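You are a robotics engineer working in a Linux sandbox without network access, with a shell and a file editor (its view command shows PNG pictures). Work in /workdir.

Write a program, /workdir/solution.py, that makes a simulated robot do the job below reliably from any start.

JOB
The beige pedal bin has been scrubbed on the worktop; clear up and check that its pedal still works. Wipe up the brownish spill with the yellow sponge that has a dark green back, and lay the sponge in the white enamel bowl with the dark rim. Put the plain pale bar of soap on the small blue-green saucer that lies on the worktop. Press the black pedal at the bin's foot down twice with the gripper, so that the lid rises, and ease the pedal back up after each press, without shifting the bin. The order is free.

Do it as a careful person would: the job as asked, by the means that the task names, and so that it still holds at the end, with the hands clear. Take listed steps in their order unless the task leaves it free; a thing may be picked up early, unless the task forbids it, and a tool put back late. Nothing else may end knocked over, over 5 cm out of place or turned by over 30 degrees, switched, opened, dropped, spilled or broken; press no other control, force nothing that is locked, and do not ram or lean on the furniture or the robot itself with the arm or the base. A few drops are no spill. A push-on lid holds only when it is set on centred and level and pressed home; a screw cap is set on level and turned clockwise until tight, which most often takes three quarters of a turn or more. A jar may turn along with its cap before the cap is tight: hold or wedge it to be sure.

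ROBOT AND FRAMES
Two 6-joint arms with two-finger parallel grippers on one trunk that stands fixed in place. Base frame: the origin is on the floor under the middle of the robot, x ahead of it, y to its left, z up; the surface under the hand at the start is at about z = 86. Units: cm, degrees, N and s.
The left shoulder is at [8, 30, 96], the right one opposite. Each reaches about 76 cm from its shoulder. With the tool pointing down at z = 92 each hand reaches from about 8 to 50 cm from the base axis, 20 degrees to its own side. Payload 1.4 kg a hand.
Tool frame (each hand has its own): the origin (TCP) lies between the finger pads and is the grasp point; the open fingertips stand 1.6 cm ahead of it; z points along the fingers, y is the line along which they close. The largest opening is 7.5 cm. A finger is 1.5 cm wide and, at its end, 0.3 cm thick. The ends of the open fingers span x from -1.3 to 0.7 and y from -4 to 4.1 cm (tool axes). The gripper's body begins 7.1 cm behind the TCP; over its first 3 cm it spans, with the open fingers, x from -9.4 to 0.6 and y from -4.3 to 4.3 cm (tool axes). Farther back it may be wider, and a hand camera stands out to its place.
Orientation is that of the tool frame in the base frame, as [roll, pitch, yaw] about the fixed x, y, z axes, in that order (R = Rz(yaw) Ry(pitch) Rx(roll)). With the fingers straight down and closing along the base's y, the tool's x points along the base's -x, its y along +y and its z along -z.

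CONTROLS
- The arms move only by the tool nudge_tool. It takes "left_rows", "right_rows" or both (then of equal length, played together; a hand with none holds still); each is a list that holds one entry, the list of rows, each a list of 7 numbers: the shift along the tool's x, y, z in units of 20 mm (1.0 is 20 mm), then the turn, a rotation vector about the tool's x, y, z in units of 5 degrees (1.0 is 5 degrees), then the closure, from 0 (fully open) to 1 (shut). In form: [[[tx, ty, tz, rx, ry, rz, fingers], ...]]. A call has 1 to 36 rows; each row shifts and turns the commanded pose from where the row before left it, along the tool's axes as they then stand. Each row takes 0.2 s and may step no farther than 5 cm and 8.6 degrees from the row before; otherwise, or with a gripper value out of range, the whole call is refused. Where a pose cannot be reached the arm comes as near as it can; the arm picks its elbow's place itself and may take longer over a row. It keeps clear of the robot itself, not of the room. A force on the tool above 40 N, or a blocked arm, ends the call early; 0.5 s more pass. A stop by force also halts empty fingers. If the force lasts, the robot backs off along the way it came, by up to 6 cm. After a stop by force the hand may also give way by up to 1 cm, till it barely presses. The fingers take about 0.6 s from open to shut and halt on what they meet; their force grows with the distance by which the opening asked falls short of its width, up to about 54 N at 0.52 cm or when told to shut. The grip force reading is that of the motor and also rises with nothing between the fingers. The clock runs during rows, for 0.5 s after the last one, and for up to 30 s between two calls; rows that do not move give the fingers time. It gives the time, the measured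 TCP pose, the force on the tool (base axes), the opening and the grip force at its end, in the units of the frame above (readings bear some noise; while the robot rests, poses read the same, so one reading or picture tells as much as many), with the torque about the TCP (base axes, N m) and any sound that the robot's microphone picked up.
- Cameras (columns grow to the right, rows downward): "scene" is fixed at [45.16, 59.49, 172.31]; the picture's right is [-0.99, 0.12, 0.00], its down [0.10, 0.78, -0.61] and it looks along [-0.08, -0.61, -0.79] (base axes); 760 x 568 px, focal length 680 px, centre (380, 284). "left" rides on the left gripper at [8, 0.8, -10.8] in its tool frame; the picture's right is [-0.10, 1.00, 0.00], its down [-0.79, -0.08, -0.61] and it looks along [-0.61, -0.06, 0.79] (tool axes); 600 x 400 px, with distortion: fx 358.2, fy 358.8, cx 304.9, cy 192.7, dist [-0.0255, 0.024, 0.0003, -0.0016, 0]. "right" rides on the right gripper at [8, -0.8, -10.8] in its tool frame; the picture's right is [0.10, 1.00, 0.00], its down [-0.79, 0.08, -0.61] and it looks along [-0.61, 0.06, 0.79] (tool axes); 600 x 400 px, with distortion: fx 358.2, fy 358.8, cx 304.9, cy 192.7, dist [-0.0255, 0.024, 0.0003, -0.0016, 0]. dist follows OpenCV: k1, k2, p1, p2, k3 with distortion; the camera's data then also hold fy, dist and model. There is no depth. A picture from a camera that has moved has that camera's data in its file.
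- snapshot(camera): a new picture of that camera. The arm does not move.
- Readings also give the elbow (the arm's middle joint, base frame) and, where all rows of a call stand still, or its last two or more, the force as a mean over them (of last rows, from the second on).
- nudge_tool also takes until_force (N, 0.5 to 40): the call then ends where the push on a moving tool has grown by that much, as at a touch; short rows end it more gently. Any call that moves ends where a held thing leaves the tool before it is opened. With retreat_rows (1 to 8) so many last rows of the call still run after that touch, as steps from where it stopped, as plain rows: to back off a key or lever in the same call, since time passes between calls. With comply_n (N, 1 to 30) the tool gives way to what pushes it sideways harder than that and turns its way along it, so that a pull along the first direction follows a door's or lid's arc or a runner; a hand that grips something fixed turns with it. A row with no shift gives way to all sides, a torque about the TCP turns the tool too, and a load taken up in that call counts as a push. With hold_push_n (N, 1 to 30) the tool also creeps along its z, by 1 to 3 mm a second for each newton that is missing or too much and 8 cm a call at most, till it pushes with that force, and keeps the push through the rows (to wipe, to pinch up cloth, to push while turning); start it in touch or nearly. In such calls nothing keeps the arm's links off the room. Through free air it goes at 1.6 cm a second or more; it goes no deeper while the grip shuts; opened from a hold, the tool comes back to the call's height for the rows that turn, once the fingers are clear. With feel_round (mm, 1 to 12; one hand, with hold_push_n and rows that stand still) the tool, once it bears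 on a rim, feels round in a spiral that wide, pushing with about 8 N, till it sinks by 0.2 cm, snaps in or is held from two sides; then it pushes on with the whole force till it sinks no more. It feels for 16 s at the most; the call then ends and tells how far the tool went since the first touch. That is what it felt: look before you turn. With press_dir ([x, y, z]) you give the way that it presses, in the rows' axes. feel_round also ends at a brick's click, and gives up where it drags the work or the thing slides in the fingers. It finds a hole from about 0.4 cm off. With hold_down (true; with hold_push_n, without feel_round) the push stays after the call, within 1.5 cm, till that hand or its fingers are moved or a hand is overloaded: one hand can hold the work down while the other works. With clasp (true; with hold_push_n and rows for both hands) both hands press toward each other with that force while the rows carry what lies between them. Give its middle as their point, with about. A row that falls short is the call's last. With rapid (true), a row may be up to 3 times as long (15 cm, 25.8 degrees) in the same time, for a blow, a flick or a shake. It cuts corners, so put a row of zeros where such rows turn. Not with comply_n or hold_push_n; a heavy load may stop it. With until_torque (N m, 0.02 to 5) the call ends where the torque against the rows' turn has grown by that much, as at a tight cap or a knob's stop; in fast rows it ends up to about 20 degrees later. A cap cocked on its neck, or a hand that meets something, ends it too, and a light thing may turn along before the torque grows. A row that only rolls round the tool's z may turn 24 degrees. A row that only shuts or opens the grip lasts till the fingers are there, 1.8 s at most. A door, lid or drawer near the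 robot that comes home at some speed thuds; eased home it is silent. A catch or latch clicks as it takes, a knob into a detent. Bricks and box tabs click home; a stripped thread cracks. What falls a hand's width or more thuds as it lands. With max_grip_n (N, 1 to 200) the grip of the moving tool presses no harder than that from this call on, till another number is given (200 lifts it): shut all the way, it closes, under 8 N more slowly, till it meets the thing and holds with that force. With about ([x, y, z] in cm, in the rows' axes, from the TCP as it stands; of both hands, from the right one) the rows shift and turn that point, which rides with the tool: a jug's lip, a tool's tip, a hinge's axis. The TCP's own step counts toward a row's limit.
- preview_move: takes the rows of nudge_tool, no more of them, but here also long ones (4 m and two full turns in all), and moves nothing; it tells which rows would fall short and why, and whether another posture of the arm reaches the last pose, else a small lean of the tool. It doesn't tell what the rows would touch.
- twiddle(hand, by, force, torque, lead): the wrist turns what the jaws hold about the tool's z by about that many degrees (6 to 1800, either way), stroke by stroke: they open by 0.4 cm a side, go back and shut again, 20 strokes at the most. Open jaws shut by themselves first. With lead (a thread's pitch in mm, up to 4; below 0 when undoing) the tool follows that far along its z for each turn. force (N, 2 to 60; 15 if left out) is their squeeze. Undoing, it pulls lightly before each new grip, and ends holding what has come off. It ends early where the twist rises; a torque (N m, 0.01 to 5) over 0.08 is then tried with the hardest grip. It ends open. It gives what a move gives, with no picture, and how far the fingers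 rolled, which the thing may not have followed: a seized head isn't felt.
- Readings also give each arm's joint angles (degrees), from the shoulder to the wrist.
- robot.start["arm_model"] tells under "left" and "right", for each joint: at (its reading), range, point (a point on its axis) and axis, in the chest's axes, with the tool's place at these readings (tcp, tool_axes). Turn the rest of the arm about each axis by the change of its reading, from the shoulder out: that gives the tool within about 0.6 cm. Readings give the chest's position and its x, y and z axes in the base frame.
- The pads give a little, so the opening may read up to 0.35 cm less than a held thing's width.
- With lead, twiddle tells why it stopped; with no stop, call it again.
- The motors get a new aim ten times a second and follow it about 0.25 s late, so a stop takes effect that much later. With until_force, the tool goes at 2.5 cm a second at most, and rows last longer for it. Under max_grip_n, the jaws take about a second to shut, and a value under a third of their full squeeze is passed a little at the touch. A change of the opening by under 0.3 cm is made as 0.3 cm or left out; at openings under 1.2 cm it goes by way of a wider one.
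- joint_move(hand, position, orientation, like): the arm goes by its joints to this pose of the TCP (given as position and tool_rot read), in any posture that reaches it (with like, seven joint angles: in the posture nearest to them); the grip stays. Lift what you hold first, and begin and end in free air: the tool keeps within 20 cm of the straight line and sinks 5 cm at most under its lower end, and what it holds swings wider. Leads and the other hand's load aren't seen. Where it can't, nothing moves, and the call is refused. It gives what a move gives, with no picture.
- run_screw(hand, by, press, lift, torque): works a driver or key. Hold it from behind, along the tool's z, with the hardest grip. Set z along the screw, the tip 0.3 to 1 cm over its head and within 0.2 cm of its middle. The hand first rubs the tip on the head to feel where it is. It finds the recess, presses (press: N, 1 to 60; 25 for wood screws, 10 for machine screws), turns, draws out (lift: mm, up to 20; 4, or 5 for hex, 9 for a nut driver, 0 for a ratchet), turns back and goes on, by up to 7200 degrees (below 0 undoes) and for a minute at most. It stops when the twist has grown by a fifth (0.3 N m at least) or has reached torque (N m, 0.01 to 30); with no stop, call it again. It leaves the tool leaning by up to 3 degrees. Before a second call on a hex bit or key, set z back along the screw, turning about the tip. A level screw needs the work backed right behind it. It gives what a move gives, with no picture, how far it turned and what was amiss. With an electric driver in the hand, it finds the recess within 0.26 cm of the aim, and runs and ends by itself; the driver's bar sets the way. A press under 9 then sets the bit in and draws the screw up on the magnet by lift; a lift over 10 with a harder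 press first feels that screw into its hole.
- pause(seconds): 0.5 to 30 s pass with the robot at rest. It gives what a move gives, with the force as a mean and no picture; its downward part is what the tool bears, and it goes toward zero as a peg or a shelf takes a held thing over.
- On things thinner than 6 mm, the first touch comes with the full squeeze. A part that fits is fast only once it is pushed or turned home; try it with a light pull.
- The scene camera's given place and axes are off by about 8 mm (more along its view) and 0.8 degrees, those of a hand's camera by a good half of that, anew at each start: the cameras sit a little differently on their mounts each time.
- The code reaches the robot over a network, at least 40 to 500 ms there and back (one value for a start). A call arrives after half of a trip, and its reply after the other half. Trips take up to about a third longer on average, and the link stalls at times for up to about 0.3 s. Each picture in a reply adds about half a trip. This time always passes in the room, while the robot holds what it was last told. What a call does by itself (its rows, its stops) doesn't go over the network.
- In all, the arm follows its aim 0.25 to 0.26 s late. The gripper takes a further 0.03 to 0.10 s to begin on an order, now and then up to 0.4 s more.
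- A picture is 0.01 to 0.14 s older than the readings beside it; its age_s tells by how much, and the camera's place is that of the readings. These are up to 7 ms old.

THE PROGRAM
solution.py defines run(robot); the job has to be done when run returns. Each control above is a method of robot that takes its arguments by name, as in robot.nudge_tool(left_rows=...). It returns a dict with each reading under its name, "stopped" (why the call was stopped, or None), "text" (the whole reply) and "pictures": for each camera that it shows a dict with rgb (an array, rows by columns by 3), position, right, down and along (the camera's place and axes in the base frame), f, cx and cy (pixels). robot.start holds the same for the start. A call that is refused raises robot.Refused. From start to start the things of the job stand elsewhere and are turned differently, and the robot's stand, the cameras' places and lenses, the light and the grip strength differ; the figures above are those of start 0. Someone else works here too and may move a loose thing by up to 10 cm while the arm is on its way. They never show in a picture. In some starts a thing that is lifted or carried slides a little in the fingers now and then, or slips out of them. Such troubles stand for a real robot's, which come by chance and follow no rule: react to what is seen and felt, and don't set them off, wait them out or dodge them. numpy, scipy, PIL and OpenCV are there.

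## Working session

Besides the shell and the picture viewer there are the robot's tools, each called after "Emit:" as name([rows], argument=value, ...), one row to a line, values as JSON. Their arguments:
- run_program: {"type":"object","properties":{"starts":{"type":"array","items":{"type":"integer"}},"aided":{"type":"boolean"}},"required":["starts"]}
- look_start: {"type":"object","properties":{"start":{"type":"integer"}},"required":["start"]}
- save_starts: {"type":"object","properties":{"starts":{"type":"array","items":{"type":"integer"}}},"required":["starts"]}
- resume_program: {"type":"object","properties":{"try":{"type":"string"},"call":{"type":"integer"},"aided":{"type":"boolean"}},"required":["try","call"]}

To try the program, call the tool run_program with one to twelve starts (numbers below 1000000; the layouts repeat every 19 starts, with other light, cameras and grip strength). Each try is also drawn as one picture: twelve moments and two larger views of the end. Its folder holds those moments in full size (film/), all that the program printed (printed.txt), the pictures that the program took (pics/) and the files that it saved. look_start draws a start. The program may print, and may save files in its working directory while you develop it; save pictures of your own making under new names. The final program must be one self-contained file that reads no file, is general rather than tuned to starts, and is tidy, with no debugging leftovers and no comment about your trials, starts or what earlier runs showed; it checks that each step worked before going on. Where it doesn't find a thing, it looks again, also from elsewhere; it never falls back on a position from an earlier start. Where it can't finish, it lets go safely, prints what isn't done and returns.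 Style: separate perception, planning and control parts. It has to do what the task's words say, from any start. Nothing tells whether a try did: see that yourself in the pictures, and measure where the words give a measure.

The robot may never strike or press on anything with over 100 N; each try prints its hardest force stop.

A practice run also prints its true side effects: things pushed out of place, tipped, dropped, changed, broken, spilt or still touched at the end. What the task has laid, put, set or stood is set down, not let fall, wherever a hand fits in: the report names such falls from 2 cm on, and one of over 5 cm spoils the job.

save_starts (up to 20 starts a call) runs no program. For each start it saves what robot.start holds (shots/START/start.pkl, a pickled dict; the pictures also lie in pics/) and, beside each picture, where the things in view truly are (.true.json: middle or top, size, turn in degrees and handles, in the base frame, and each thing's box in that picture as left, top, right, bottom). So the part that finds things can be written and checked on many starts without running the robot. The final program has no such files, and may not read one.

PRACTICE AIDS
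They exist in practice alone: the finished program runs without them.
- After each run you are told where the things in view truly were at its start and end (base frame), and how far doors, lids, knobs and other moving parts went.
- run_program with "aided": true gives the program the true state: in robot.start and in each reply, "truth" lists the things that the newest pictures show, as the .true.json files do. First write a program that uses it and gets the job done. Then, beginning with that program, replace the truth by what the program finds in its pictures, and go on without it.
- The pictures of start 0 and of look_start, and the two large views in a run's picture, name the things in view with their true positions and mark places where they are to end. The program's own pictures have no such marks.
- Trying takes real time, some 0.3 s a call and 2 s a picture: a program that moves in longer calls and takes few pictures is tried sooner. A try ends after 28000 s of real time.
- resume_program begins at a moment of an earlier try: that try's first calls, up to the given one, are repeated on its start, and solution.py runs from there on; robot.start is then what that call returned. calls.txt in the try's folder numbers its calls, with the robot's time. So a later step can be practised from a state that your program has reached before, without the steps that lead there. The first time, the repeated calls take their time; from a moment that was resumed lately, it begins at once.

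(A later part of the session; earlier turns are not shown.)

```bash
cd /workdir; cat src/a_geometry.py src/b_perception.py
```

```text
"""Clear up the worktop and test the pedal bin.

The soap goes on the saucer, the spill is wiped up, the sponge goes in the bowl
and the bin's pedal is pressed twice.  Parts: geometry, perception, planning,
control and the job itself.  Units are cm, degrees and N, in the base frame.
"""
from contextlib import suppress
from dataclasses import dataclass
from functools import cached_property
from itertools import product

import cv2
import numpy as np
from scipy import ndimage

# =============================================================================
# Geometry
# =============================================================================

TOP = 86.0                              # height of the worktop
UP = np.array([0.0, 0.0, 1.0])
SIDE = {"left": 1, "right": -1}
SHOULDER_AHEAD, UPPER_ARM, FOREARM, WRIST_LINK = 2.0, 26.39, 25.23, 7.39
ELBOW_STRAIGHT = 13.77                  # the elbow's reading with the arm stretched
JOINT_STIFFNESS = np.array([8000, 8000, 8000, 1000, 1000, 1000])    # N cm a radian
WRIST_IN_TOOL = np.array([-4.37, 0.0, -16.65])


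def turn(vector):
    """Rotation matrix of a rotation vector."""
    return cv2.Rodrigues(np.radians(np.asarray(vector, float)))[0]


def turn_vector(matrix):
    return np.degrees(cv2.Rodrigues(matrix)[0].ravel())


def from_rpy(roll, pitch, yaw):
    return turn([0, 0, yaw]) @ turn([0, pitch, 0]) @ turn([roll, 0, 0])


def heading(angle):
    return np.array([np.cos(np.radians(angle)), np.sin(np.radians(angle)), 0.0])


def azimuth(vector):
    return float(np.degrees(np.arctan2(vector[1], vector[0])))


def wrap(angle, period=360):
    return (angle + period / 2) % period - period / 2


def apart(a, b):
    """Distance of two points seen from above."""
    return float(np.hypot(a[0] - b[0], a[1] - b[1]))


@dataclass(frozen=True)
class Pose:
    p: np.ndarray
    R: np.ndarray

    @staticmethod
    def of(values):
        """From x, y, z, roll, pitch, yaw."""
        return Pose(np.array(values[:3], float), from_rpy(*values[3:]))

    @staticmethod
    def flat(point, yaw, z=TOP):
        return Pose.of([point[0], point[1], z, 0, 0, yaw])

    @staticmethod
    def tool(point, bearing, tilt):
        """Fingers down, then raised by tilt toward the bearing; they close level."""
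        return Pose(np.array(point, float), from_rpy(0, 180 - tilt, bearing))

    @property
    def values(self):
        R = self.R
        return np.r_[self.p, np.degrees([np.arctan2(R[2, 1], R[2, 2]), -np.arcsin(np.clip(R[2, 0], -1, 1))]), self.yaw]

    @property
    def yaw(self):
        return azimuth(self.R[:, 0])

    @property
    def inverse(self):
        return Pose(-self.R.T @ self.p, self.R.T)

    def __matmul__(self, other):
        return Pose(self.p + self.R @ other.p, self.R @ other.R)

    def carry(self, points):
        return np.asarray(points, float) @ self.R.T + self.p

    def shifted(self, shift):
        return Pose(self.p + shift, self.R)

    def twisted(self, twist):
        """Shifted by twist[:3] and turned about its own origin by twist[3:]."""
        return Pose(self.p + twist[:3], turn(twist[3:]) @ self.R)

    def twist_to(self, other):
        return np.r_[other.p - self.p, turn_vector(other.R @ self.R.T)]


def arm_base(hand):
    return np.array([6.0, 30.0 * SIDE[hand], 96.0])


def nearer_hand(point):
    return min(SIDE, key=lambda hand: apart(point, arm_base(hand)))


def other_hand(hand):
    return next(other for other in SIDE if other != hand)


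def chain(first, last, count):
    return np.linspace(np.array(first, float), np.array(last, float), count)


def hand_balls(hand, gap):
    """Balls (x, y, z, radius) in the tool frame that fill the gripper and its camera."""
    y, lens = gap / 2, 0.8 * SIDE[hand]
    half = np.vstack([chain([0.4, y + 0.15, 1.35, 0.25], [0.0, y + 1.1, -6.5, 0.8], 10),
                      chain([-1.1, y + 0.15, 1.35, 0.25], [-4.5, y + 1.0, -4.5, 0.8], 4),
                      chain([-2.0, y + 1.0, -6.4, 1.0], [-8.6, y + 1.0, -6.4, 1.0], 4),
                      chain([-0.9, 3.2, -8.6, 1.7], [-7.9, 3.2, -8.6, 1.7], 4)])
    return np.vstack([half, half * [1, -1, 1, 1],
                      chain([-0.9, 0, -8.6, 1.7], [-7.9, 0, -8.6, 1.7], 3),
                      chain([-4.4, 0, -11.5, 3.2], [-4.4, 0, -16.6, 3.2], 3),
                      chain([0.0, 0, -13.0, 0.8], [6.5, lens, -11.7, 0.8], 5),
                      [[8.7, lens, -11.7, 1.7]]])


class Posture:
    """The joints and links of an arm whose tool is at a pose."""

    def __init__(self, hand, tool):
        base, fingers = arm_base(hand), tool.R[:, 2]
        wrist = tool.carry(WRIST_IN_TOOL)
        swing = azimuth(wrist - base)
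        ahead, across = heading(swing), heading(swing + 90)
        pitch = np.arctan2(fingers @ ahead, fingers[2]) % (2 * np.pi)
        link = np.sin(pitch) * ahead + np.cos(pitch) * UP
        shoulder, knuckle = base + SHOULDER_AHEAD * ahead, wrist - WRIST_LINK * link
        span = knuckle - shoulder
        self.stretch = float(np.linalg.norm(span))
        bend = np.arccos(np.clip((self.stretch ** 2 - UPPER_ARM ** 2 - FOREARM ** 2) / (2 * UPPER_ARM * FOREARM), -1, 1))
        lean = np.arctan2(span @ ahead, span[2]) - np.arctan2(FOREARM * np.sin(bend), UPPER_ARM + FOREARM * np.cos(bend))
        elbow = shoulder + UPPER_ARM * (np.sin(lean) * ahead + np.cos(lean) * UP)
        under = np.cos(pitch) * ahead - np.sin(pitch) * UP
        sideways = np.arcsin(np.clip(fingers @ across, -1, 1))
        roll = np.arctan2(-under @ tool.R[:, 1], under @ tool.R[:, 0])
        self.tool = tool
        self.joints = np.r_[swing, np.degrees([lean, bend, pitch - lean - bend, sideways, roll])]
        self.joints += [0, 0, ELBOW_STRAIGHT, -ELBOW_STRAIGHT, 0, 0]
        self.pivots = np.array([base, shoulder, elbow, knuckle, wrist, wrist])
        self.axes = np.array([UP, across, across, across, under, fingers])

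    @property
    def jacobian(self):
        """The tool's twist for a degree of each joint."""
        return np.vstack([np.radians(np.cross(self.axes, self.tool.p - self.pivots).T), self.axes.T])

    def pressing(self, force, point=(0, 0, 0)):
        """The pose to aim at so that the soft joints keep this posture while a point of the tool exerts a force."""
        torques = np.cross(self.axes, self.tool.carry(point) - self.pivots) @ force
        aim = self.tool
        for pivot, axis, angle in list(zip(self.pivots, self.axes, np.degrees(torques / JOINT_STIFFNESS)))[::-1]:
            aim = Pose(pivot, turn(angle * axis)) @ aim.shifted(-pivot)
        return aim

    @property
    def balls(self):
        """Balls that fill the links from the shoulder to the wrist's motor."""
        _, shoulder, elbow, knuckle, wrist, _ = self.pivots
        return np.vstack([chain([*shoulder, 4.5], [*elbow, 6.0], 6), chain([*elbow, 7.5], [*knuckle, 4.5], 7),
                          chain([*(wrist + 1.5 * self.axes[4]), 3.5], [*(wrist - 6.0 * self.axes[4]), 4.0], 3)])


def carry_balls(pose, balls):
    return np.c_[pose.carry(balls[:, :3]), balls[:, 3]]
# =============================================================================
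# Perception
# =============================================================================

WORK_X, WORK_Y = (24.0, 92.0), (-70.0, 70.0)    # where things are looked for
STRAY = 14.0                                    # how far from its last place a thing is sought
FINGERTIP = np.array([0.55, 0.15, 1.55])        # a finger's apex; y counts from its pad
PEDAL_TOP, PEDAL_TO_BIN = 4.25, 15.0
BIN_RADIUS, BIN_HEIGHT = 12.5, 38.0
BOWL_RADIUS, BOWL_HEIGHT = 8.5, 5.6
SAUCER_RADIUS, SAUCER_HEIGHT = 6.4, 1.2


def ring(radius, z, count=48, x=0.0):
    angles = np.linspace(0, 2 * np.pi, count, endpoint=False)
    return np.c_[x + radius * np.cos(angles), radius * np.sin(angles), np.full(count, z)]


def grid(length, width, z, count=4):
    return np.array([[length * u, width * v, z] for u, v in product(np.linspace(-0.5, 0.5, count), repeat=2)])


def rounded_box(length, width, low, high, corner, edge):
    layers = ((low, edge), (low + 0.3 * edge, 0.3 * edge), (low + edge, 0),
              (high - edge, 0), (high - 0.3 * edge, 0.3 * edge), (high, edge))
    quarters = ((1, 1, 0), (-1, 1, 90), (-1, -1, 180), (1, -1, 270))
    return np.array([[u * (length / 2 - corner), v * (width / 2 - corner), z] + (corner - inset) * heading(start + angle)
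                     for (z, inset), (u, v, start), angle in product(layers, quarters, (0, 30, 60, 90))])


@dataclass(frozen=True)
class Model:
    """What a thing looks like.  Its frame lies at the middle of its foot."""
    size: tuple         # length, width, height
    parts: tuple        # convex point sets that make its outline
    colour: str         # the colour that the outline bounds
    probes: tuple       # (points, colour, least share of them that has this colour); the first holds from any side
    yaws: tuple         # turns that a search tries


def block_model(size, corner, edge, colour, face):
    length, width, height = size
    probes = ((grid(length - 2, width - 2, height / 2), colour, 0.4), (grid(length - 2, width - 2, height), face, 0.4),
              (ring(length, 1.0, 16), "worktop", 0.0))
    return Model(size, (rounded_box(length, width, 0, height, corner, edge),), colour, probes, (0, 30, 60, 90, 120, 150))


MODELS = {
    "bowl": Model((2 * BOWL_RADIUS, 2 * BOWL_RADIUS, BOWL_HEIGHT), (ring(BOWL_RADIUS - 0.15, BOWL_HEIGHT - 0.15),), "white",
                  ((ring(6, BOWL_HEIGHT, 12), "white", 0.5), (ring(BOWL_RADIUS, BOWL_HEIGHT, 24), "line", 0.35),
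                   (ring(13, 3.0, 16), "worktop", 0.15)), (0,)),
    "saucer": Model((2 * SAUCER_RADIUS, 2 * SAUCER_RADIUS, SAUCER_HEIGHT),
                    (np.vstack([ring(SAUCER_RADIUS, SAUCER_HEIGHT - 0.1), ring(SAUCER_RADIUS, SAUCER_HEIGHT - 0.25)]),), "teal",
                    ((ring(5.3, 1.0, 20), "teal", 0.25), (ring(8.5, 1.0, 16), "worktop", 0.2)), (0,)),
    "sponge": block_model((9.5, 6.5, 3.15), 0.7, 0.15, "sponge", "green"),
    "soap": block_model((8.5, 5.5, 3.5), 0.45, 0.4, "soap", "soap"),
    "pedal": Model((4.8, 9.3, PEDAL_TOP),
                   (rounded_box(4.8, 9.3, PEDAL_TOP - 0.85, PEDAL_TOP, 1.0, 0.2),
                    np.vstack([ring(BIN_RADIUS - 0.3, z, x=PEDAL_TO_BIN) for z in (-0.1, 2.2)])), "black",
                   ((grid(3.2, 7.4, PEDAL_TOP), "black", 0.6),
                    (grid(2, 14, 1.0) - [7.5, 0, 0], "worktop", 0.4),
                    (np.vstack([ring(9, z, 8, PEDAL_TO_BIN) for z in (9, 14)]), "white", 0.5)), (-30, 0, 30)),
}
BACKGROUNDS = {"soap": ("worktop", "warm", "teal"), "sponge": ("worktop", "warm")}


def sample(image, pixels):
    """The image at the pixels, between its points; zero outside it."""
    flat = np.asarray(pixels, np.float32).reshape(-1, 2)
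    padded = np.resize(flat, (-(-len(flat) // 1000), 1000, 2))
    values = cv2.remap(image, padded, None, cv2.INTER_LINEAR)
    return values.reshape(-1, *image.shape[2:])[:len(flat)].reshape(*np.shape(pixels)[:-1], *image.shape[2:])


def disc(diameter):
    return cv2.getStructuringElement(cv2.MORPH_ELLIPSE, (diameter, diameter))


class View:
    """One picture, freed of distortion, with its colours and edges."""

    def __init__(self, name, picture, tool=None, gap=0.0):
        self.name, self.gap = name, gap
        self.focal = np.array([picture["f"], picture.get("fy", picture["f"])])
        self.centre = np.array([picture["cx"], picture["cy"]]) - 0.5
        left, _, right = np.linalg.svd(np.array([picture["right"], picture["down"], picture["along"]]).T)
        camera = Pose(np.array(picture["position"], float), left @ right)
        self.carrier = camera if tool is None else tool
        self.mount = self.carrier.inverse @ camera
        rgb = np.asarray(picture["rgb"], np.float32) / 255
        if "dist" in picture:
            K = np.array([[self.focal[0], 0, self.centre[0]], [0, self.focal[1], self.centre[1]], [0, 0, 1]])
            maps = cv2.initUndistortRectifyMap(K, np.array(picture["dist"], float), None, K, rgb.shape[1::-1], cv2.CV_32FC1)
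            rgb = cv2.remap(rgb, *maps, cv2.INTER_LINEAR, borderMode=cv2.BORDER_REPLICATE)
        self.rgb = cv2.GaussianBlur(rgb, (0, 0), 0.7)
        self.lab = cv2.cvtColor(self.rgb, cv2.COLOR_RGB2Lab)
        self.open = np.ones(rgb.shape[:2], np.float32)      # 0 where the robot is in the way
        self.found_edges = {}

    def camera(self, errors):
        """The camera's pose, given the twists of its carrier and of its mount."""
        return self.carrier.twisted(errors[:6]) @ self.mount.twisted(errors[6:12])

    def project(self, camera, points):
        local = (points - camera.p) @ camera.R
        return local[..., :2] / np.maximum(local[..., 2:], 0.5) * self.focal + self.centre

    def scale(self, camera, point):
        """Pixels to the centimetre at a point."""
        return self.focal[0] / max(np.linalg.norm(point - camera.p), 8.0)

    def region(self, corners):
        """The pixels within a convex outline."""
        return cv2.fillConvexPoly(np.zeros(self.open.shape, np.uint8), corners.clip(-5000, 5000).round().astype(np.int32), 1)

    def cover(self, camera, points, margin):
        """Marks what these points enclose as hidden."""
        hull = cv2.convexHull(self.project(camera, points).clip(-5000, 5000).astype(np.int32))
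        cv2.fillConvexPoly(self.open, hull, 0)
        cv2.polylines(self.open, [hull], True, 0, 2 * margin)

    def cover_balls(self, camera, balls, margin):
        for ball in balls[(balls[:, :3] - camera.p) @ camera.R[:, 2] > balls[:, 3] + margin]:
            radius = self.focal[0] * (ball[3] + margin) / ((ball[:3] - camera.p) @ camera.R[:, 2])
            cv2.circle(self.open, self.project(camera, ball[:3]).astype(int).tolist(), int(radius), 0, -1)

    @cached_property
    def colours(self):
        light, a, b = cv2.split(self.lab)
        hue, chroma = np.degrees(np.arctan2(b, a)) % 360, np.hypot(a, b)
        thin_dark = cv2.morphologyEx(light, cv2.MORPH_BLACKHAT, disc(9)) > 14
        redness = a - np.interp(b, [18, 40, 52], [4.0, 8.0, 1.0])      # glare and lamp glow pale the worktop
        green = (hue > 115) & (hue < np.where(light < 45, 185, 158)) & (a < -9) & (light < 62)
        masks = {
            "worktop": (redness > 0) & (light > 24) & (chroma > 30 - 0.45 * np.maximum(light - 35, 0)),
            "warm": (a > 2) & (b > 12) & (light > 20),                  # the worktop, also in shade or mirroring a thing
            "soap": (redness < -1.5) & (hue < 120) & (chroma > np.where(a < -2, 12, 19)) & (light > 30),
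            "sponge": (redness < -1.5) & (hue < 158) & (chroma > 14) & ((light > 35) | (a < -7)) | green,
            "green": green,
            "teal": (hue > 145) & (hue < 230) & (chroma > 8) & (light > 35),
            "white": (light > 48) & (chroma < 32) & (a < 9) & (a > -9),
            "black": (light < 42) & (chroma < 23) & (a > -7),
            "line": cv2.dilate(thin_dark.astype(np.uint8), disc(5)) > 0,
< truncated lines 329-621 >
... self.absorb(matrix, matrix @ self.mean + step, spread)
        return True

    def track(self, view, thing):
        """Looks for a thing where it is believed to be."""
        matrix = np.vstack([self.errors_of(view), self.pick(thing)])
        match = match_outline(view, MODELS[thing], matrix @ self.mean, matrix @ self.spread @ matrix.T)
        if match is None or match.surprise > self.SURPRISE:
            return None
        self.absorb(matrix, match.values, match.spread)
        return match

    def try_at(self, view, model, pose, deviations):
        """Matches a thing near a pose without taking the result on."""
        errors = self.errors_of(view)
        spread = np.diag(np.r_[np.zeros(12), np.square(deviations)])
        spread[:12, :12] = errors @ self.spread @ errors.T
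        return match_outline(view, model, np.r_[errors @ self.mean, pose.values], spread)

    def search(self, view, thing, near=None, deviations=LYING):
        """Looks for a thing on the worktop and forgets its old place if it is found."""
        model = MODELS[thing]
        tries = [(self.try_at(view, model, pose, deviations), pose) for pose in likely_places(view, self.camera(view), model, near)]
        tries = [(match, pose) for match, pose in tries if match and match.support >= 0.36
                 and match.surprise < self.SURPRISE and looks_right(view, model, match)]
        if not tries:
            return None
        match, pose = max(tries, key=lambda pair: pair[0].support)
        self.reset(thing, deviations, pose.values)
        self.absorb(np.vstack([self.errors_of(view), self.pick(thing)]), match.values, match.spread)
        return match


CELL = 0.25
PLAN = np.stack(np.meshgrid(np.arange(*WORK_X, CELL), np.arange(*WORK_Y, CELL), [TOP], indexing="ij"), axis=-1)[:, :, 0]


def cells_of(points):
    """Row and column of points in the plan of the worktop."""
    return tuple(np.round((np.asarray(points)[..., k] - PLAN[0, 0, k]) / CELL).astype(int).clip(0, PLAN.shape[k] - 1) for k in (0, 1))


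def solid_of(thing):
    """Point sets that enclose all of a thing."""
    extra = {"bowl": [np.vstack([ring(BOWL_RADIUS, BOWL_HEIGHT), ring(7.5, 2.8), ring(4.5, 0)])],
             "pedal": [np.vstack([ring(BIN_RADIUS + 0.5, z, x=PEDAL_TO_BIN) for z in (0, BIN_HEIGHT)]),
                       np.vstack([grid(6, 11, z) for z in (BIN_HEIGHT - 6, BIN_HEIGHT - 2)])]}
    return list(MODELS[thing].parts) + extra.get(thing, [])


def padded_block(thing):
    length, width, height = MODELS[thing].size
    return rounded_box(length + 1, width + 1, -0.7, height + 0.7, 1, 0)


class TopView:
    """A picture laid flat on the worktop, without what the robot and the known things hide."""

    def __init__(self, view, camera, things):
        for thing, pose in things.items():
            for part in solid_of(thing):
                points = pose.carry(part)
                if ((points - camera.p) @ camera.R[:, 2]).max() > 0:
                    view.cover(camera, points, int(1 + 0.5 * view.scale(camera, pose.p)))
        pixels, rays = view.project(camera, PLAN), PLAN - camera.p
        steep = -rays[..., 2] > 0.3 * np.linalg.norm(rays, axis=2)
        self.seen = (sample(view.open, pixels) > 0.99) & steep & (rays @ camera.R[:, 2] > 1)
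        self.bare = self.seen & (sample(view.colours["worktop"], pixels) > 0.5)
        self.tone = np.log(sample(view.rgb, pixels) + 0.02)

    def clutter(self):
        """Cells round small things that the bare worktop surrounds."""
        labels, count = ndimage.label(ndimage.binary_opening(self.seen & ~self.bare))
        rims = (ndimage.grey_dilation(labels, size=7) * (labels == 0)).ravel()
        surrounded = np.bincount(rims, self.bare.ravel(), count + 1) > 0.7 * np.bincount(rims, minlength=count + 1)
        areas = np.bincount(labels.ravel()) * CELL ** 2
        return cv2.dilate((((areas > 2.5) & (areas < 130) & surrounded)[labels] & (labels > 0)).astype(np.uint8), disc(17)) > 0

    def above_ground(self, values):
        """Values less their median over the worktop round about."""
        valid = ndimage.binary_erosion(self.bare, iterations=2)
        if not valid.any():
            return np.zeros(values.shape)
        weight = cv2.GaussianBlur(valid.astype(np.float32), (0, 0), 5 / CELL) + 1e-6
        filled = np.where(valid, values, cv2.GaussianBlur(values * valid, (0, 0), 5 / CELL) / weight)
        ground = ndimage.median_filter(filled[::4, ::4], 17)
        return np.where(valid, cv2.GaussianBlur(filled, (0, 0), 1) - cv2.resize(ground, values.shape[::-1]), 0)

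    def stains(self, least_area):
        """Sharp-edged patches that lack blue and are no shadows: (strength, points)."""
        blueness = self.tone[..., 2] - self.tone[..., 0]
        tint, shade = self.above_ground(blueness), self.above_ground(self.tone[..., 0])
        inland = ndimage.binary_erosion(self.bare, iterations=3)
        steepness = ndimage.maximum_filter(np.hypot(*np.gradient(cv2.GaussianBlur(blueness, (0, 0), 1))) * inland, 5)
        labels, _ = ndimage.label(ndimage.binary_opening((tint < -0.09) & (shade > -0.2), iterations=2))
        found = []
        for label in np.flatnonzero(np.bincount(labels.ravel())[1:] * CELL ** 2 >= least_area) + 1:
            patch = ndimage.binary_fill_holes(labels == label)
            depth = ndimage.distance_transform_edt(patch)
            outward = ndimage.binary_dilation(patch, iterations=4) & ~ndimage.binary_dilation(patch)
            border, free = inland & (depth == 1), self.bare[outward].mean()
            step = np.median(tint[outward]) - np.median(tint[(depth > 1) & (depth <= 4)])
            if patch.sum() * CELL ** 2 < 200 and border.any() and step > 0.1 and free > 0.72 and np.median(shade[outward]) > -0.08:
                strength = min(np.median(steepness[border]) - 0.035, 0.035) * (free - 0.6) * depth.max() ** 2
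                if strength > 0:
                    found.append((strength, PLAN[ndimage.binary_dilation(patch, iterations=2)]))
        return found


class World:
    """What the pictures have shown: the things, the free worktop, clutter and stains."""

    def __init__(self):
        self.belief = Belief()
        self.bare = np.zeros(PLAN.shape[:2], bool)
        self.clutter_distance = np.full(PLAN.shape[:2], 100.0)
        self.edge_distance = np.zeros(PLAN.shape[:2])
        self.spills = []                # point sets on the worktop that still want wiping
        self.lost = set(MODELS)         # things that may be anywhere
        self.handled = set()            # things that may lie on something else

    def open_view(self, name, picture, arms):
        """A view with the robot masked out, and what the hands other than its own hold."""
        belief = self.belief
        view = View(name, picture, arms[name].reading, arms[name].gap) if name in arms else View(name, picture)
        for hand, arm in arms.items():
            if hand == name:
                belief.advance(hand, arm.reading)
                if arm.gap > 7:
                    belief.learn_mount(view)
                for hull in finger_hulls(arm.gap):
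                    view.cover(belief.mount(view), hull, 5)
            else:
                tool, camera = belief.true_pose(hand, arm.reading), belief.camera(view)
                view.cover_balls(camera, np.vstack([carry_balls(tool, hand_balls(hand, arm.gap)), Posture(hand, tool).balls]), 2.5)
                if arm.load:
                    view.cover(camera, (tool @ arm.in_tool).carry(padded_block(arm.load)), 8)
        return view

    def locate_load(self, view, thing, in_tool):
        """The pose in the tool frame of a held thing, lower if a hand's view shows that it has slid; masks it out."""
        tool, model = self.belief.true_pose(view.name, view.carrier), MODELS[thing]
        tries = [(self.belief.try_at(view, model, (tool @ in_tool).shifted(-drop * UP), Belief.HELD), drop) for drop in (0, 1.2, 2.4)]
        match, _ = max(tries, key=lambda pair: pair[0].support - 0.1 * pair[1] if pair[0] else -np.inf)
        if match:
            seen = view.carrier.twisted(match.values[:6]).inverse @ match.pose
            slide = (tool @ in_tool).carry(model.parts[0])[:, 2].min() - (tool @ seen).carry(model.parts[0])[:, 2].min()
            if slide > 0.8:
                in_tool = tool.inverse @ (tool @ in_tool).shifted(-slide * UP)
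        view.cover(self.belief.mount(view), in_tool.carry(padded_block(thing)), 5)
        view.found_edges.clear()
        return in_tool

    def vacant(self, view, thing):
        """Whether a view shows bare worktop where a thing is believed to be; None if that place is hidden."""
        camera, pose, (length, width, height) = self.belief.camera(view), self.belief.pose(thing), MODELS[thing].size
        bare = view.share("bare", camera, pose.carry(ring(0.38 * min(length, width), 0.85 * height, 24)), None)
        return None if bare is None else bare > 0.5 and camera.p[2] - pose.p[2] > 0.3 * apart(camera.p, pose.p)

    def recognise(self, view, things):
        """Updates these things from a view and returns the ones that it shows."""
        seen = {thing for thing in things if thing not in self.lost and self.belief.track(view, thing)}
        for thing in (thing for thing in things if thing not in seen):
            near, vacant = (None, False) if thing in self.lost else (self.belief.pose(thing).p, self.vacant(view, thing))
            if vacant is not None and self.belief.search(view, thing, near, Belief.PROPPED if thing in self.handled else Belief.LYING):
                seen.add(thing)
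            elif vacant:
                self.lost.add(thing)
        self.lost -= seen
        return seen

    def top_view(self, view):
        return TopView(view, self.belief.camera(view), self.belief.things)

    def map_worktop(self, tops):
        """Takes the worktop's extent, its free parts and clutter from top views."""
        self.bare = sum(top.bare for top in tops) > np.maximum(sum(top.seen for top in tops) / 2, 1)
        hull = cv2.convexHull(np.argwhere(ndimage.binary_opening(self.bare, iterations=6))[:, ::-1].astype(np.int32))
        if hull is not None:
            self.edge_distance = ndimage.distance_transform_edt(cv2.fillConvexPoly(np.zeros(self.bare.shape, np.uint8), hull, 1)) * CELL
        votes = sum(top.clutter() for top in tops)
        clutter = votes > np.maximum(0.6 * ndimage.maximum_filter(votes, 81), 1)
        for thing, pose in self.belief.things.items():
            for part in MODELS[thing].parts:
                points = pose.carry(part)
                clutter &= np.hypot(*(PLAN - points.mean(axis=0))[..., :2].T).T > np.ptp(points[:, :2], axis=0).max() / 2 + 3.5
        if clutter.any():
            self.clutter_distance = np.maximum(ndimage.distance_transform_edt(~clutter) * CELL - 0.5, 0)

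    def find_spills(self, tops):
        """Notes the stain within reach that top views agree on most, and any other nearly as plain."""
        stains = [(strength, points) for top in tops for strength, points in top.stains(least_area=10)
                  if apart(points[0], arm_base(nearer_hand(points[0]))) < 64 and self.edge_distance[cells_of(points)].min() > 5]
        stains.sort(key=lambda stain: -stain[0])
        groups = []
        while stains:
            middle = stains[0][1].mean(axis=0)
            groups.append([stain for stain in stains if apart(stain[1].mean(axis=0), middle) < 4])
            stains = [stain for stain in stains if apart(stain[1].mean(axis=0), middle) >= 4]
        totals = np.array([sum(strength for strength, _ in group) for group in groups])
        self.spills = []
        for index in np.argsort(-totals)[:2]:
            votes = np.zeros(PLAN.shape[:2], int)
            for _, points in groups[index] + groups[index][:1]:
                votes[cells_of(points)] += 1
            if totals[index] > totals.max() / 2:
                self.spills.append(PLAN[votes >= 2])

    def leftovers(self, view, spill):
        """Whether a view shows a stain at a spill's place, and the share of that place that it shows."""
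        top = self.top_view(view)
        old = np.zeros(PLAN.shape[:2], bool)
        old[cells_of(spill)] = True
        near = ndimage.distance_transform_edt(~old) * CELL < 2.5
        return any(near[cells_of(points)].mean() > 0.7 for _, points in top.stains(least_area=1.5)), top.bare[old].mean()

    def sponge_in_bowl(self, view):
        """Whether a view shows the sponge's green back, and all of it within the bowl's rim."""
        camera, bowl = self.belief.camera(view), self.belief.pose("bowl")
        rim = outline(view, camera, bowl.carry(np.vstack([ring(BOWL_RADIUS, z) for z in (BOWL_HEIGHT, BOWL_HEIGHT + 1.5)])))
        inside = view.region(rim) > 0
        labels, _ = ndimage.label(view.colours["green"] * view.open > 0)
        green = np.isin(labels, labels[inside]) & (labels > 0)
        return green.sum() > 8 * view.scale(camera, bowl.p) ** 2 and inside[green].mean() > 0.9

    def sponge_hangs_on(self, view, in_tool):
        """Whether a hand's view still shows the sponge where the fingers held it."""
        length, width, height = MODELS["sponge"].size
        return view.share("sponge", view.mount, in_tool.carry(grid(length - 2, width - 2, height, 6)), 0.0) > 0.8

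    def lid_moved(self, before, after):
        """Whether two views of the fixed camera differ where the lid swings; None if little of that is in view."""
        lid = ring(BIN_RADIUS, BIN_HEIGHT - 3, x=PEDAL_TO_BIN)
        hinge = np.array([PEDAL_TO_BIN + BIN_RADIUS, 0, BIN_HEIGHT - 3])
        swept = np.vstack([(lid - hinge) @ turn([0, angle, 0]).T + hinge for angle in (0, 30, 60, 90)])
        camera, pedal = self.belief.camera(after), self.belief.pose("pedal")
        shown = after.region(outline(after, camera, pedal.carry(swept))) * before.open * after.open > 0
        changed = np.linalg.norm(cv2.GaussianBlur(after.lab - before.lab, (0, 0), 2), axis=2) > 15
        square_cm = after.scale(camera, pedal.carry(hinge)) ** 2
        if (changed & shown).sum() > 25 * square_cm:
            return True
        return False if shown.sum() > 250 * square_cm else None

    def free_spots(self, thing, near):
        """Places with bare worktop all round at which to set a thing down, the nearest first."""
        free = ndimage.binary_closing(self.bare, iterations=4) | (np.hypot(*(PLAN - near)[..., :2].T).T < 6.5)
        for spill in self.spills:
            free[cells_of(spill)] = False
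        room = np.min([ndimage.distance_transform_edt(free) * CELL, self.clutter_distance, self.edge_distance], axis=0)
        spots = [spot for spot in PLAN[::12, ::12][room[::12, ::12] > 7]
                 if all(apart(spot, pose.p) > MODELS[other].size[0] / 2 + 8.5 for other, pose in self.belief.things.items() if other != thing)]
        return sorted(spots, key=lambda spot: apart(spot, near))
```

```bash
cd /workdir; sed -n 140,440p src/b_perception.py
```

```text
            "teal": (hue > 145) & (hue < 230) & (chroma > 8) & (light > 35),
            "white": (light > 48) & (chroma < 32) & (a < 9) & (a > -9),
            "black": (light < 42) & (chroma < 23) & (a > -7),
            "line": cv2.dilate(thin_dark.astype(np.uint8), disc(5)) > 0,
        }
        masks["bare"] = masks["worktop"] & (a > 11)
        return {name: mask.astype(np.float32) for name, mask in masks.items()}

    def share(self, colour, camera, points, unseen):
        """The share of the points in view that has a colour; unseen if hardly any are in view."""
        pixels = self.project(camera, points)
        seen = sample(self.open, pixels) > 0.99
        return float(sample(self.colours[colour], pixels[seen]).mean()) if seen.sum() >= max(3, len(points) / 4) else unseen

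    def edges(self, colour):
        """Points and outward normals where a colour meets its background (white: a dark rim)."""
        if colour not in self.found_edges:
            mask = cv2.morphologyEx(self.colours[colour].astype(np.uint8), cv2.MORPH_OPEN, np.ones((3, 3)))
            contours = [c[:, 0].astype(float) for c in cv2.findContours(mask, cv2.RETR_LIST, cv2.CHAIN_APPROX_NONE)[0] if len(c) > 24]
            points = np.vstack([np.zeros((1, 2))] + contours)
            normals = np.vstack([np.ones((1, 2))] + [(np.roll(c, -3, 0) - np.roll(c, 3, 0))[:, ::-1] * [-1, 1] for c in contours])
            normals /= np.linalg.norm(normals, axis=1, keepdims=True) + 1e-9
            steps = np.arange(-3.0, 5.1 if colour == "white" else 3.6, 0.5)
            across = points[:, None] + steps[:, None] * normals[:, None]
            profile = sample(self.lab, across)
            good = sample(self.open, across).min(axis=1) > 0.99
            if colour == "white":
                light = profile[..., 0]
                depth = np.minimum(light[:, :1] - 12, light[:, -1:]) - light
                weight = np.maximum(depth - 0.6 * depth.max(axis=1, keepdims=True), 0) + 1e-9
                offset = weight @ steps / weight.sum(axis=1)
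                good &= depth.max(axis=1) > 5
            else:
                profile = (profile - profile[:, :1]) * [0.4, 1.0, 0.5]
                change = profile[:, -1:]
                share = (profile * change).sum(axis=2) / ((change ** 2).sum(axis=2) + 1)
                offset = steps[-1] + 0.25 - 0.5 * share.clip(0, 1).sum(axis=1)
                behind = sum(self.colours[name] for name in BACKGROUNDS.get(colour, ["worktop"]))
                good &= (sample(behind, across[:, -1]) > 0.5) & (np.linalg.norm(change[:, 0], axis=1) > 5)
            self.found_edges[colour] = (points + offset[:, None] * normals)[good], normals[good]
        return self.found_edges[colour]


def outline(view, camera, points):
    """The corners of a convex part's outline in a picture."""
    pixels = view.project(camera, points)
    return pixels[cv2.convexHull(pixels.astype(np.float32), returnPoints=False).ravel()]


def outline_distance(view, camera, model, pose, pixels):
    """How far pixels lie outside a thing's outline, and the outline's normal there."""
    distances, normals = [], []
    for part in model.parts:
        corners = outline(view, camera, pose.carry(part))
        sides = (np.roll(corners, -1, 0) - corners)[:, ::-1] * [1, -1]
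        sides /= np.linalg.norm(sides, axis=1, keepdims=True) + 1e-9
        beyond = pixels @ sides.T - (corners * sides).sum(axis=1)
        distances.append(beyond.max(axis=1))
        normals.append(sides[beyond.argmax(axis=1)])
    nearest, each = np.argmin(distances, axis=0), np.arange(len(pixels))
    return np.array(distances)[nearest, each], np.array(normals)[nearest, each]


def slopes(function, values, step=0.01):
    base = function(values)
    return base, np.array([function(values + step * unit) - base for unit in np.eye(len(values))]).T / step


@dataclass
class Match:
    """A thing's outline laid over a picture."""
    values: np.ndarray      # the camera's two twists, then the thing's pose
    spread: np.ndarray      # their covariance
    support: float          # share of the outline that lies on edges
    surprise: float         # squared distance from what was expected, in standard deviations

    @property
    def pose(self):
        return Pose.of(self.values[12:])


def match_outline(view, model, expected, spread):
    """Fits camera errors and a thing's pose to a picture's edges; None if it isn't seen there."""
    values = np.array(expected, float)
    points, normals = view.edges(model.colour)
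    scale = view.scale(view.camera(values), values[12:15])
    noise = 0.5 + 0.04 * scale
    stiffness = np.linalg.inv(spread)

    def distance(v, pixels):
        return outline_distance(view, view.camera(v), model, Pose.of(v[12:]), pixels)

    near = np.abs(distance(values, points)[0]) < 4.5 * scale
    points, normals = points[near], normals[near]
    for gate in (3.0, 2.5, 2.0, 1.5, 1.0, 0.7, 0.5, 0.35, 0.25, 0.25):
        gate = max(gate * scale, 2.0)
        off, facing = distance(values, points)
        used = np.flatnonzero((np.abs(off) < gate) & ((facing * normals).sum(axis=1) > 0.6))
        if len(used) < 15:
            return None
        few = points[used[::1 + len(used) // 120]]
        off, slope = slopes(lambda v: distance(v, few)[0], values)
        worth = min(len(used) / scale / 3, 10) / len(few)       # neighbours err alike: 3 cm of edge count once
        weight = worth / noise ** 2 / (1 + (3 * off / gate) ** 2)
        information = slope.T @ (weight[:, None] * slope) + stiffness
        values -= np.linalg.solve(information, slope.T @ (weight * off) + stiffness @ (values - expected))
    support = judge_outline(view, model, values, points[used], gate)
    if not support:
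        return None
    return Match(values, np.linalg.inv(information), support, float((values - expected) @ stiffness @ (values - expected)))


def looks_right(view, model, match):
    """Whether the probes bear a match out, and the thing's colour ends at its outline."""
    camera = view.camera(match.values)
    if any(view.share(colour, camera, match.pose.carry(points), 0.2) < least for points, colour, least in model.probes):
        return False
    along = outline_marks(outline(view, camera, match.pose.carry(model.parts[0])))
    outward = along - along.mean(axis=0)
    beyond = along + outward / np.linalg.norm(outward, axis=1, keepdims=True) * (3 + 0.4 * view.scale(camera, match.pose.p))
    return model.colour in ("white", "black") or sample(view.colours[model.colour] * view.open, beyond).mean() < 0.25


def outline_marks(corners, count=80):
    loop = np.vstack([corners, corners[:1]])
    run = np.r_[0, np.cumsum(np.linalg.norm(np.diff(loop, axis=0), axis=1))]
    marks = np.linspace(0, run[-1], count, endpoint=False)
    return np.c_[np.interp(marks, run, loop[:, 0]), np.interp(marks, run, loop[:, 1])]


def judge_outline(view, model, values, points, gate):
    """The share of an outline that lies on edges, or 0 if the picture speaks against the thing."""
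    camera, pose = view.camera(values), Pose.of(values[12:])
    probes, colour, least = model.probes[0]
    if view.share(colour, camera, pose.carry(probes), 1.0) < least:
        return 0.0
    corners = outline(view, camera, pose.carry(model.parts[0]))
    inside = (cv2.erode(view.region(corners), disc(5)) > 0) & (view.open > 0)
    if inside.sum() < 40 or view.colours["bare"][inside].mean() > 0.08:
        return 0.0
    share = float((np.linalg.norm(outline_marks(corners)[:, None] - points, axis=2).min(axis=1) < gate).mean())
    return share if share >= 0.2 else 0.0


def likely_places(view, camera, model, near=None, count=3):
    """The poses on the worktop, or near a point, at which a picture's colours fit a thing best."""
    spans = (WORK_X, WORK_Y) if near is None else [(middle - STRAY, middle + STRAY) for middle in near[:2]]
    xs, ys = np.meshgrid(*(np.arange(*span) for span in spans), indexing="ij")
    places = np.stack([xs, ys, np.full(xs.shape, TOP)], axis=-1)
    scores = []
    for yaw in model.yaws:
        score = 1.0
        for probes, colour, _ in model.probes:
            pixels = view.project(camera, places[:, :, None] + Pose.flat([0, 0], yaw, 0).carry(probes))
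            score = score * sample(view.colours[colour] * view.open, pixels).mean(axis=2)
        scores.append(ndimage.gaussian_filter(score, 0.8))
    best, found = np.max(scores, axis=0), []
    while len(found) < count and best.max() > 0.04:
        cell = np.unravel_index(best.argmax(), best.shape)
        found.append(Pose.flat(places[cell], model.yaws[np.argmax([score[cell] for score in scores])]))
        best[np.hypot(xs - xs[cell], ys - ys[cell]) < 4] = 0
    return found


def find_fingertip(view, expected):
    """The apex of the dark finger near a pixel, or None if its background is dark too."""
    u, v = expected.round().astype(int)
    light, a, b = cv2.split(view.lab[v - 36:v + 44, u - 36:u + 36])
    tone = light + 0.8 * np.hypot(a, b)
    finger, behind = np.percentile(tone[-10:], 15), np.median(tone[:40])
    labels, count = ndimage.label(tone < (finger + behind) / 2)
    if behind - finger < 35 or not labels[-1].any():
        return None
    rows, columns = np.nonzero(labels == np.bincount(labels[-1][labels[-1] > 0]).argmax())
    top = rows.min()
    if top < 3 or np.ptp(columns[rows < top + 12]) > 20:
        return None
    return np.array([u - 36 + columns[rows < top + 3].mean(), v - 36 + top - 0.5])


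def finger_hulls(gap):
    """Point sets round the two fingers and the body behind them, in the tool frame."""
    finger = np.array([[0.6, 0, 1.6], [-1.3, 0, 1.6], [0.6, 0.3, 1.6], [0.6, 0, -7], [-6, 0, -7], [0.6, 1.9, -6.2]])
    return [(finger + [0, gap / 2, 0]) * [1, side, 1] for side in (1, -1)] + [
        np.array(list(product((0.9, -9.4), (-5.0, 5.0), (-6.3, -8.0))))]


class Belief:
    """A Kalman filter over the things' poses and the errors of cameras and joints."""

    JOINT_OFFSETS = np.array([1.0, 1.0, 1.0, 1.5, 1.8, 2.5])
    JOINT_PLAY = np.array([0.25, 0.3, 0.4, 0.8, 0.9, 0.9])
    WOBBLE = np.array([0.06] * 3 + [0.25] * 3)
    LYING = np.array([4.0, 4.0, 0.05, 0.3, 0.3, 25.0])
    PROPPED = np.array([4.0, 4.0, 0.7, 7.0, 7.0, 25.0])
    HELD = np.array([0.6, 0.6, 0.8, 4.0, 8.0, 4.0])
    SURPRISE = 22.0

    def __init__(self):
        self.slots, self.mean, self.spread = {}, np.zeros(0), np.zeros((0, 0))
        self.last_joints = {}
        self.reset("scene", [0.7] * 3 + [0.7] * 3)
        self.reset("scene mount", [0.01] * 6)
        for hand in SIDE:
            self.reset(hand, self.JOINT_OFFSETS)
            self.reset(hand + " play", self.JOINT_PLAY)
            self.reset(hand + " wobble", self.WOBBLE)
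            self.reset(hand + " mount", [0.3] * 3 + [0.4] * 3)

    def reset(self, name, deviations, values=0.0):
        if name not in self.slots:
            self.slots[name] = slice(len(self.mean), len(self.mean) + 6)
            self.mean, self.spread = np.pad(self.mean, (0, 6)), np.pad(self.spread, (0, 6))
        self.fade(name, 0.0, deviations)
        self.mean[self.slots[name]] = values

    def fade(self, name, kept, deviations):
        """Keeps a share of what is known about a slot and fills up with its usual scatter."""
        slot = self.slots[name]
        self.mean[slot] *= kept
        self.spread[slot] *= kept
        self.spread[:, slot] *= kept
        self.spread[slot, slot] += (1 - kept ** 2) * np.diag(np.square(deviations))

    def pick(self, name):
        return np.eye(len(self.mean))[self.slots[name]]

    def play_kept(self, hand, posture):
        return float(np.exp(-np.linalg.norm(posture.joints - self.last_joints.get(hand, posture.joints)) / 90))

    def advance(self, hand, reading):
        """Moves on to the posture in which a hand takes its next picture."""
        posture = Posture(hand, reading)
        self.fade(hand + " play", self.play_kept(hand, posture), self.JOINT_PLAY)
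        self.fade(hand + " wobble", 0.0, self.WOBBLE)
        self.last_joints[hand] = posture.joints

    def tool_error(self, hand, reading):
        posture = Posture(hand, reading)
        kept = self.play_kept(hand, posture)
        joints = self.mean[self.slots[hand]] + kept * self.mean[self.slots[hand + " play"]]
        return posture.jacobian @ joints + kept * self.mean[self.slots[hand + " wobble"]]

    def true_pose(self, hand, reading):
        return reading.twisted(self.tool_error(hand, reading))

    def reading_for(self, hand, pose):
        """What the arm reads when its tool truly is at a pose."""
        return pose.twisted(-self.tool_error(hand, pose.twisted(-self.tool_error(hand, pose))))

    def errors_of(self, view):
        """The matrix that takes the state to the two twists of a view's camera."""
        name, carrier = view.name, self.pick(view.name)
        if name in SIDE:
            carrier = Posture(name, view.carrier).jacobian @ (carrier + self.pick(name + " play")) + self.pick(name + " wobble")
        return np.vstack([carrier, self.pick(name + " mount")])

    def camera(self, view):
        return view.camera(self.errors_of(view) @ self.mean)

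    def mount(self, view):
        """The pose of a hand's camera in the tool frame."""
        return view.mount.twisted(self.pick(view.name + " mount") @ self.mean)

    def absorb(self, matrix, values, spread):
        """Takes on new values and a new covariance for matrix @ state."""
        before = matrix @ self.spread @ matrix.T
        gain = np.linalg.solve(before, matrix @ self.spread).T
        self.mean += gain @ (values - matrix @ self.mean)
        self.spread -= gain @ (before - spread) @ gain.T
        self.spread = (self.spread + self.spread.T) / 2

    def pose(self, thing):
        return Pose.of(self.mean[self.slots[thing]]) if thing in self.slots else None

    @property
    def things(self):
        return {thing: self.pose(thing) for thing in MODELS if thing in self.slots}

    def doubt(self, thing):
        slot = self.slots[thing]
        return float(np.sqrt(np.trace(self.spread[slot, slot][:2, :2])))

    def learn_mount(self, view):
        """Learns how a hand's camera sits from where it sees the open fingertips."""
        matrix = self.pick(view.name + " mount")
        tips = (FINGERTIP + [0, view.gap / 2, 0]) * np.array([[1, 1, 1], [1, -1, 1]])
        expected, slope = slopes(lambda twist: view.project(view.mount.twisted(twist), tips).ravel(), matrix @ self.mean)
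        seen = [find_fingertip(view, pixel) for pixel in expected.reshape(2, 2)]
        if any(tip is None for tip in seen):
            return False
        stiffness, miss = np.linalg.inv(matrix @ self.spread @ matrix.T), np.ravel(seen) - expected
        spread = np.linalg.inv(stiffness + slope.T @ slope / 1.5 ** 2)
        step = spread @ slope.T @ miss / 1.5 ** 2
        if step @ stiffness @ step + np.sum((miss - slope @ step) ** 2) / 1.5 ** 2 > 2 * self.SURPRISE:
            return False
        self.absorb(matrix, matrix @ self.mean + step, spread)
        return True

    def track(self, view, thing):
        """Looks for a thing where it is believed to be."""
```

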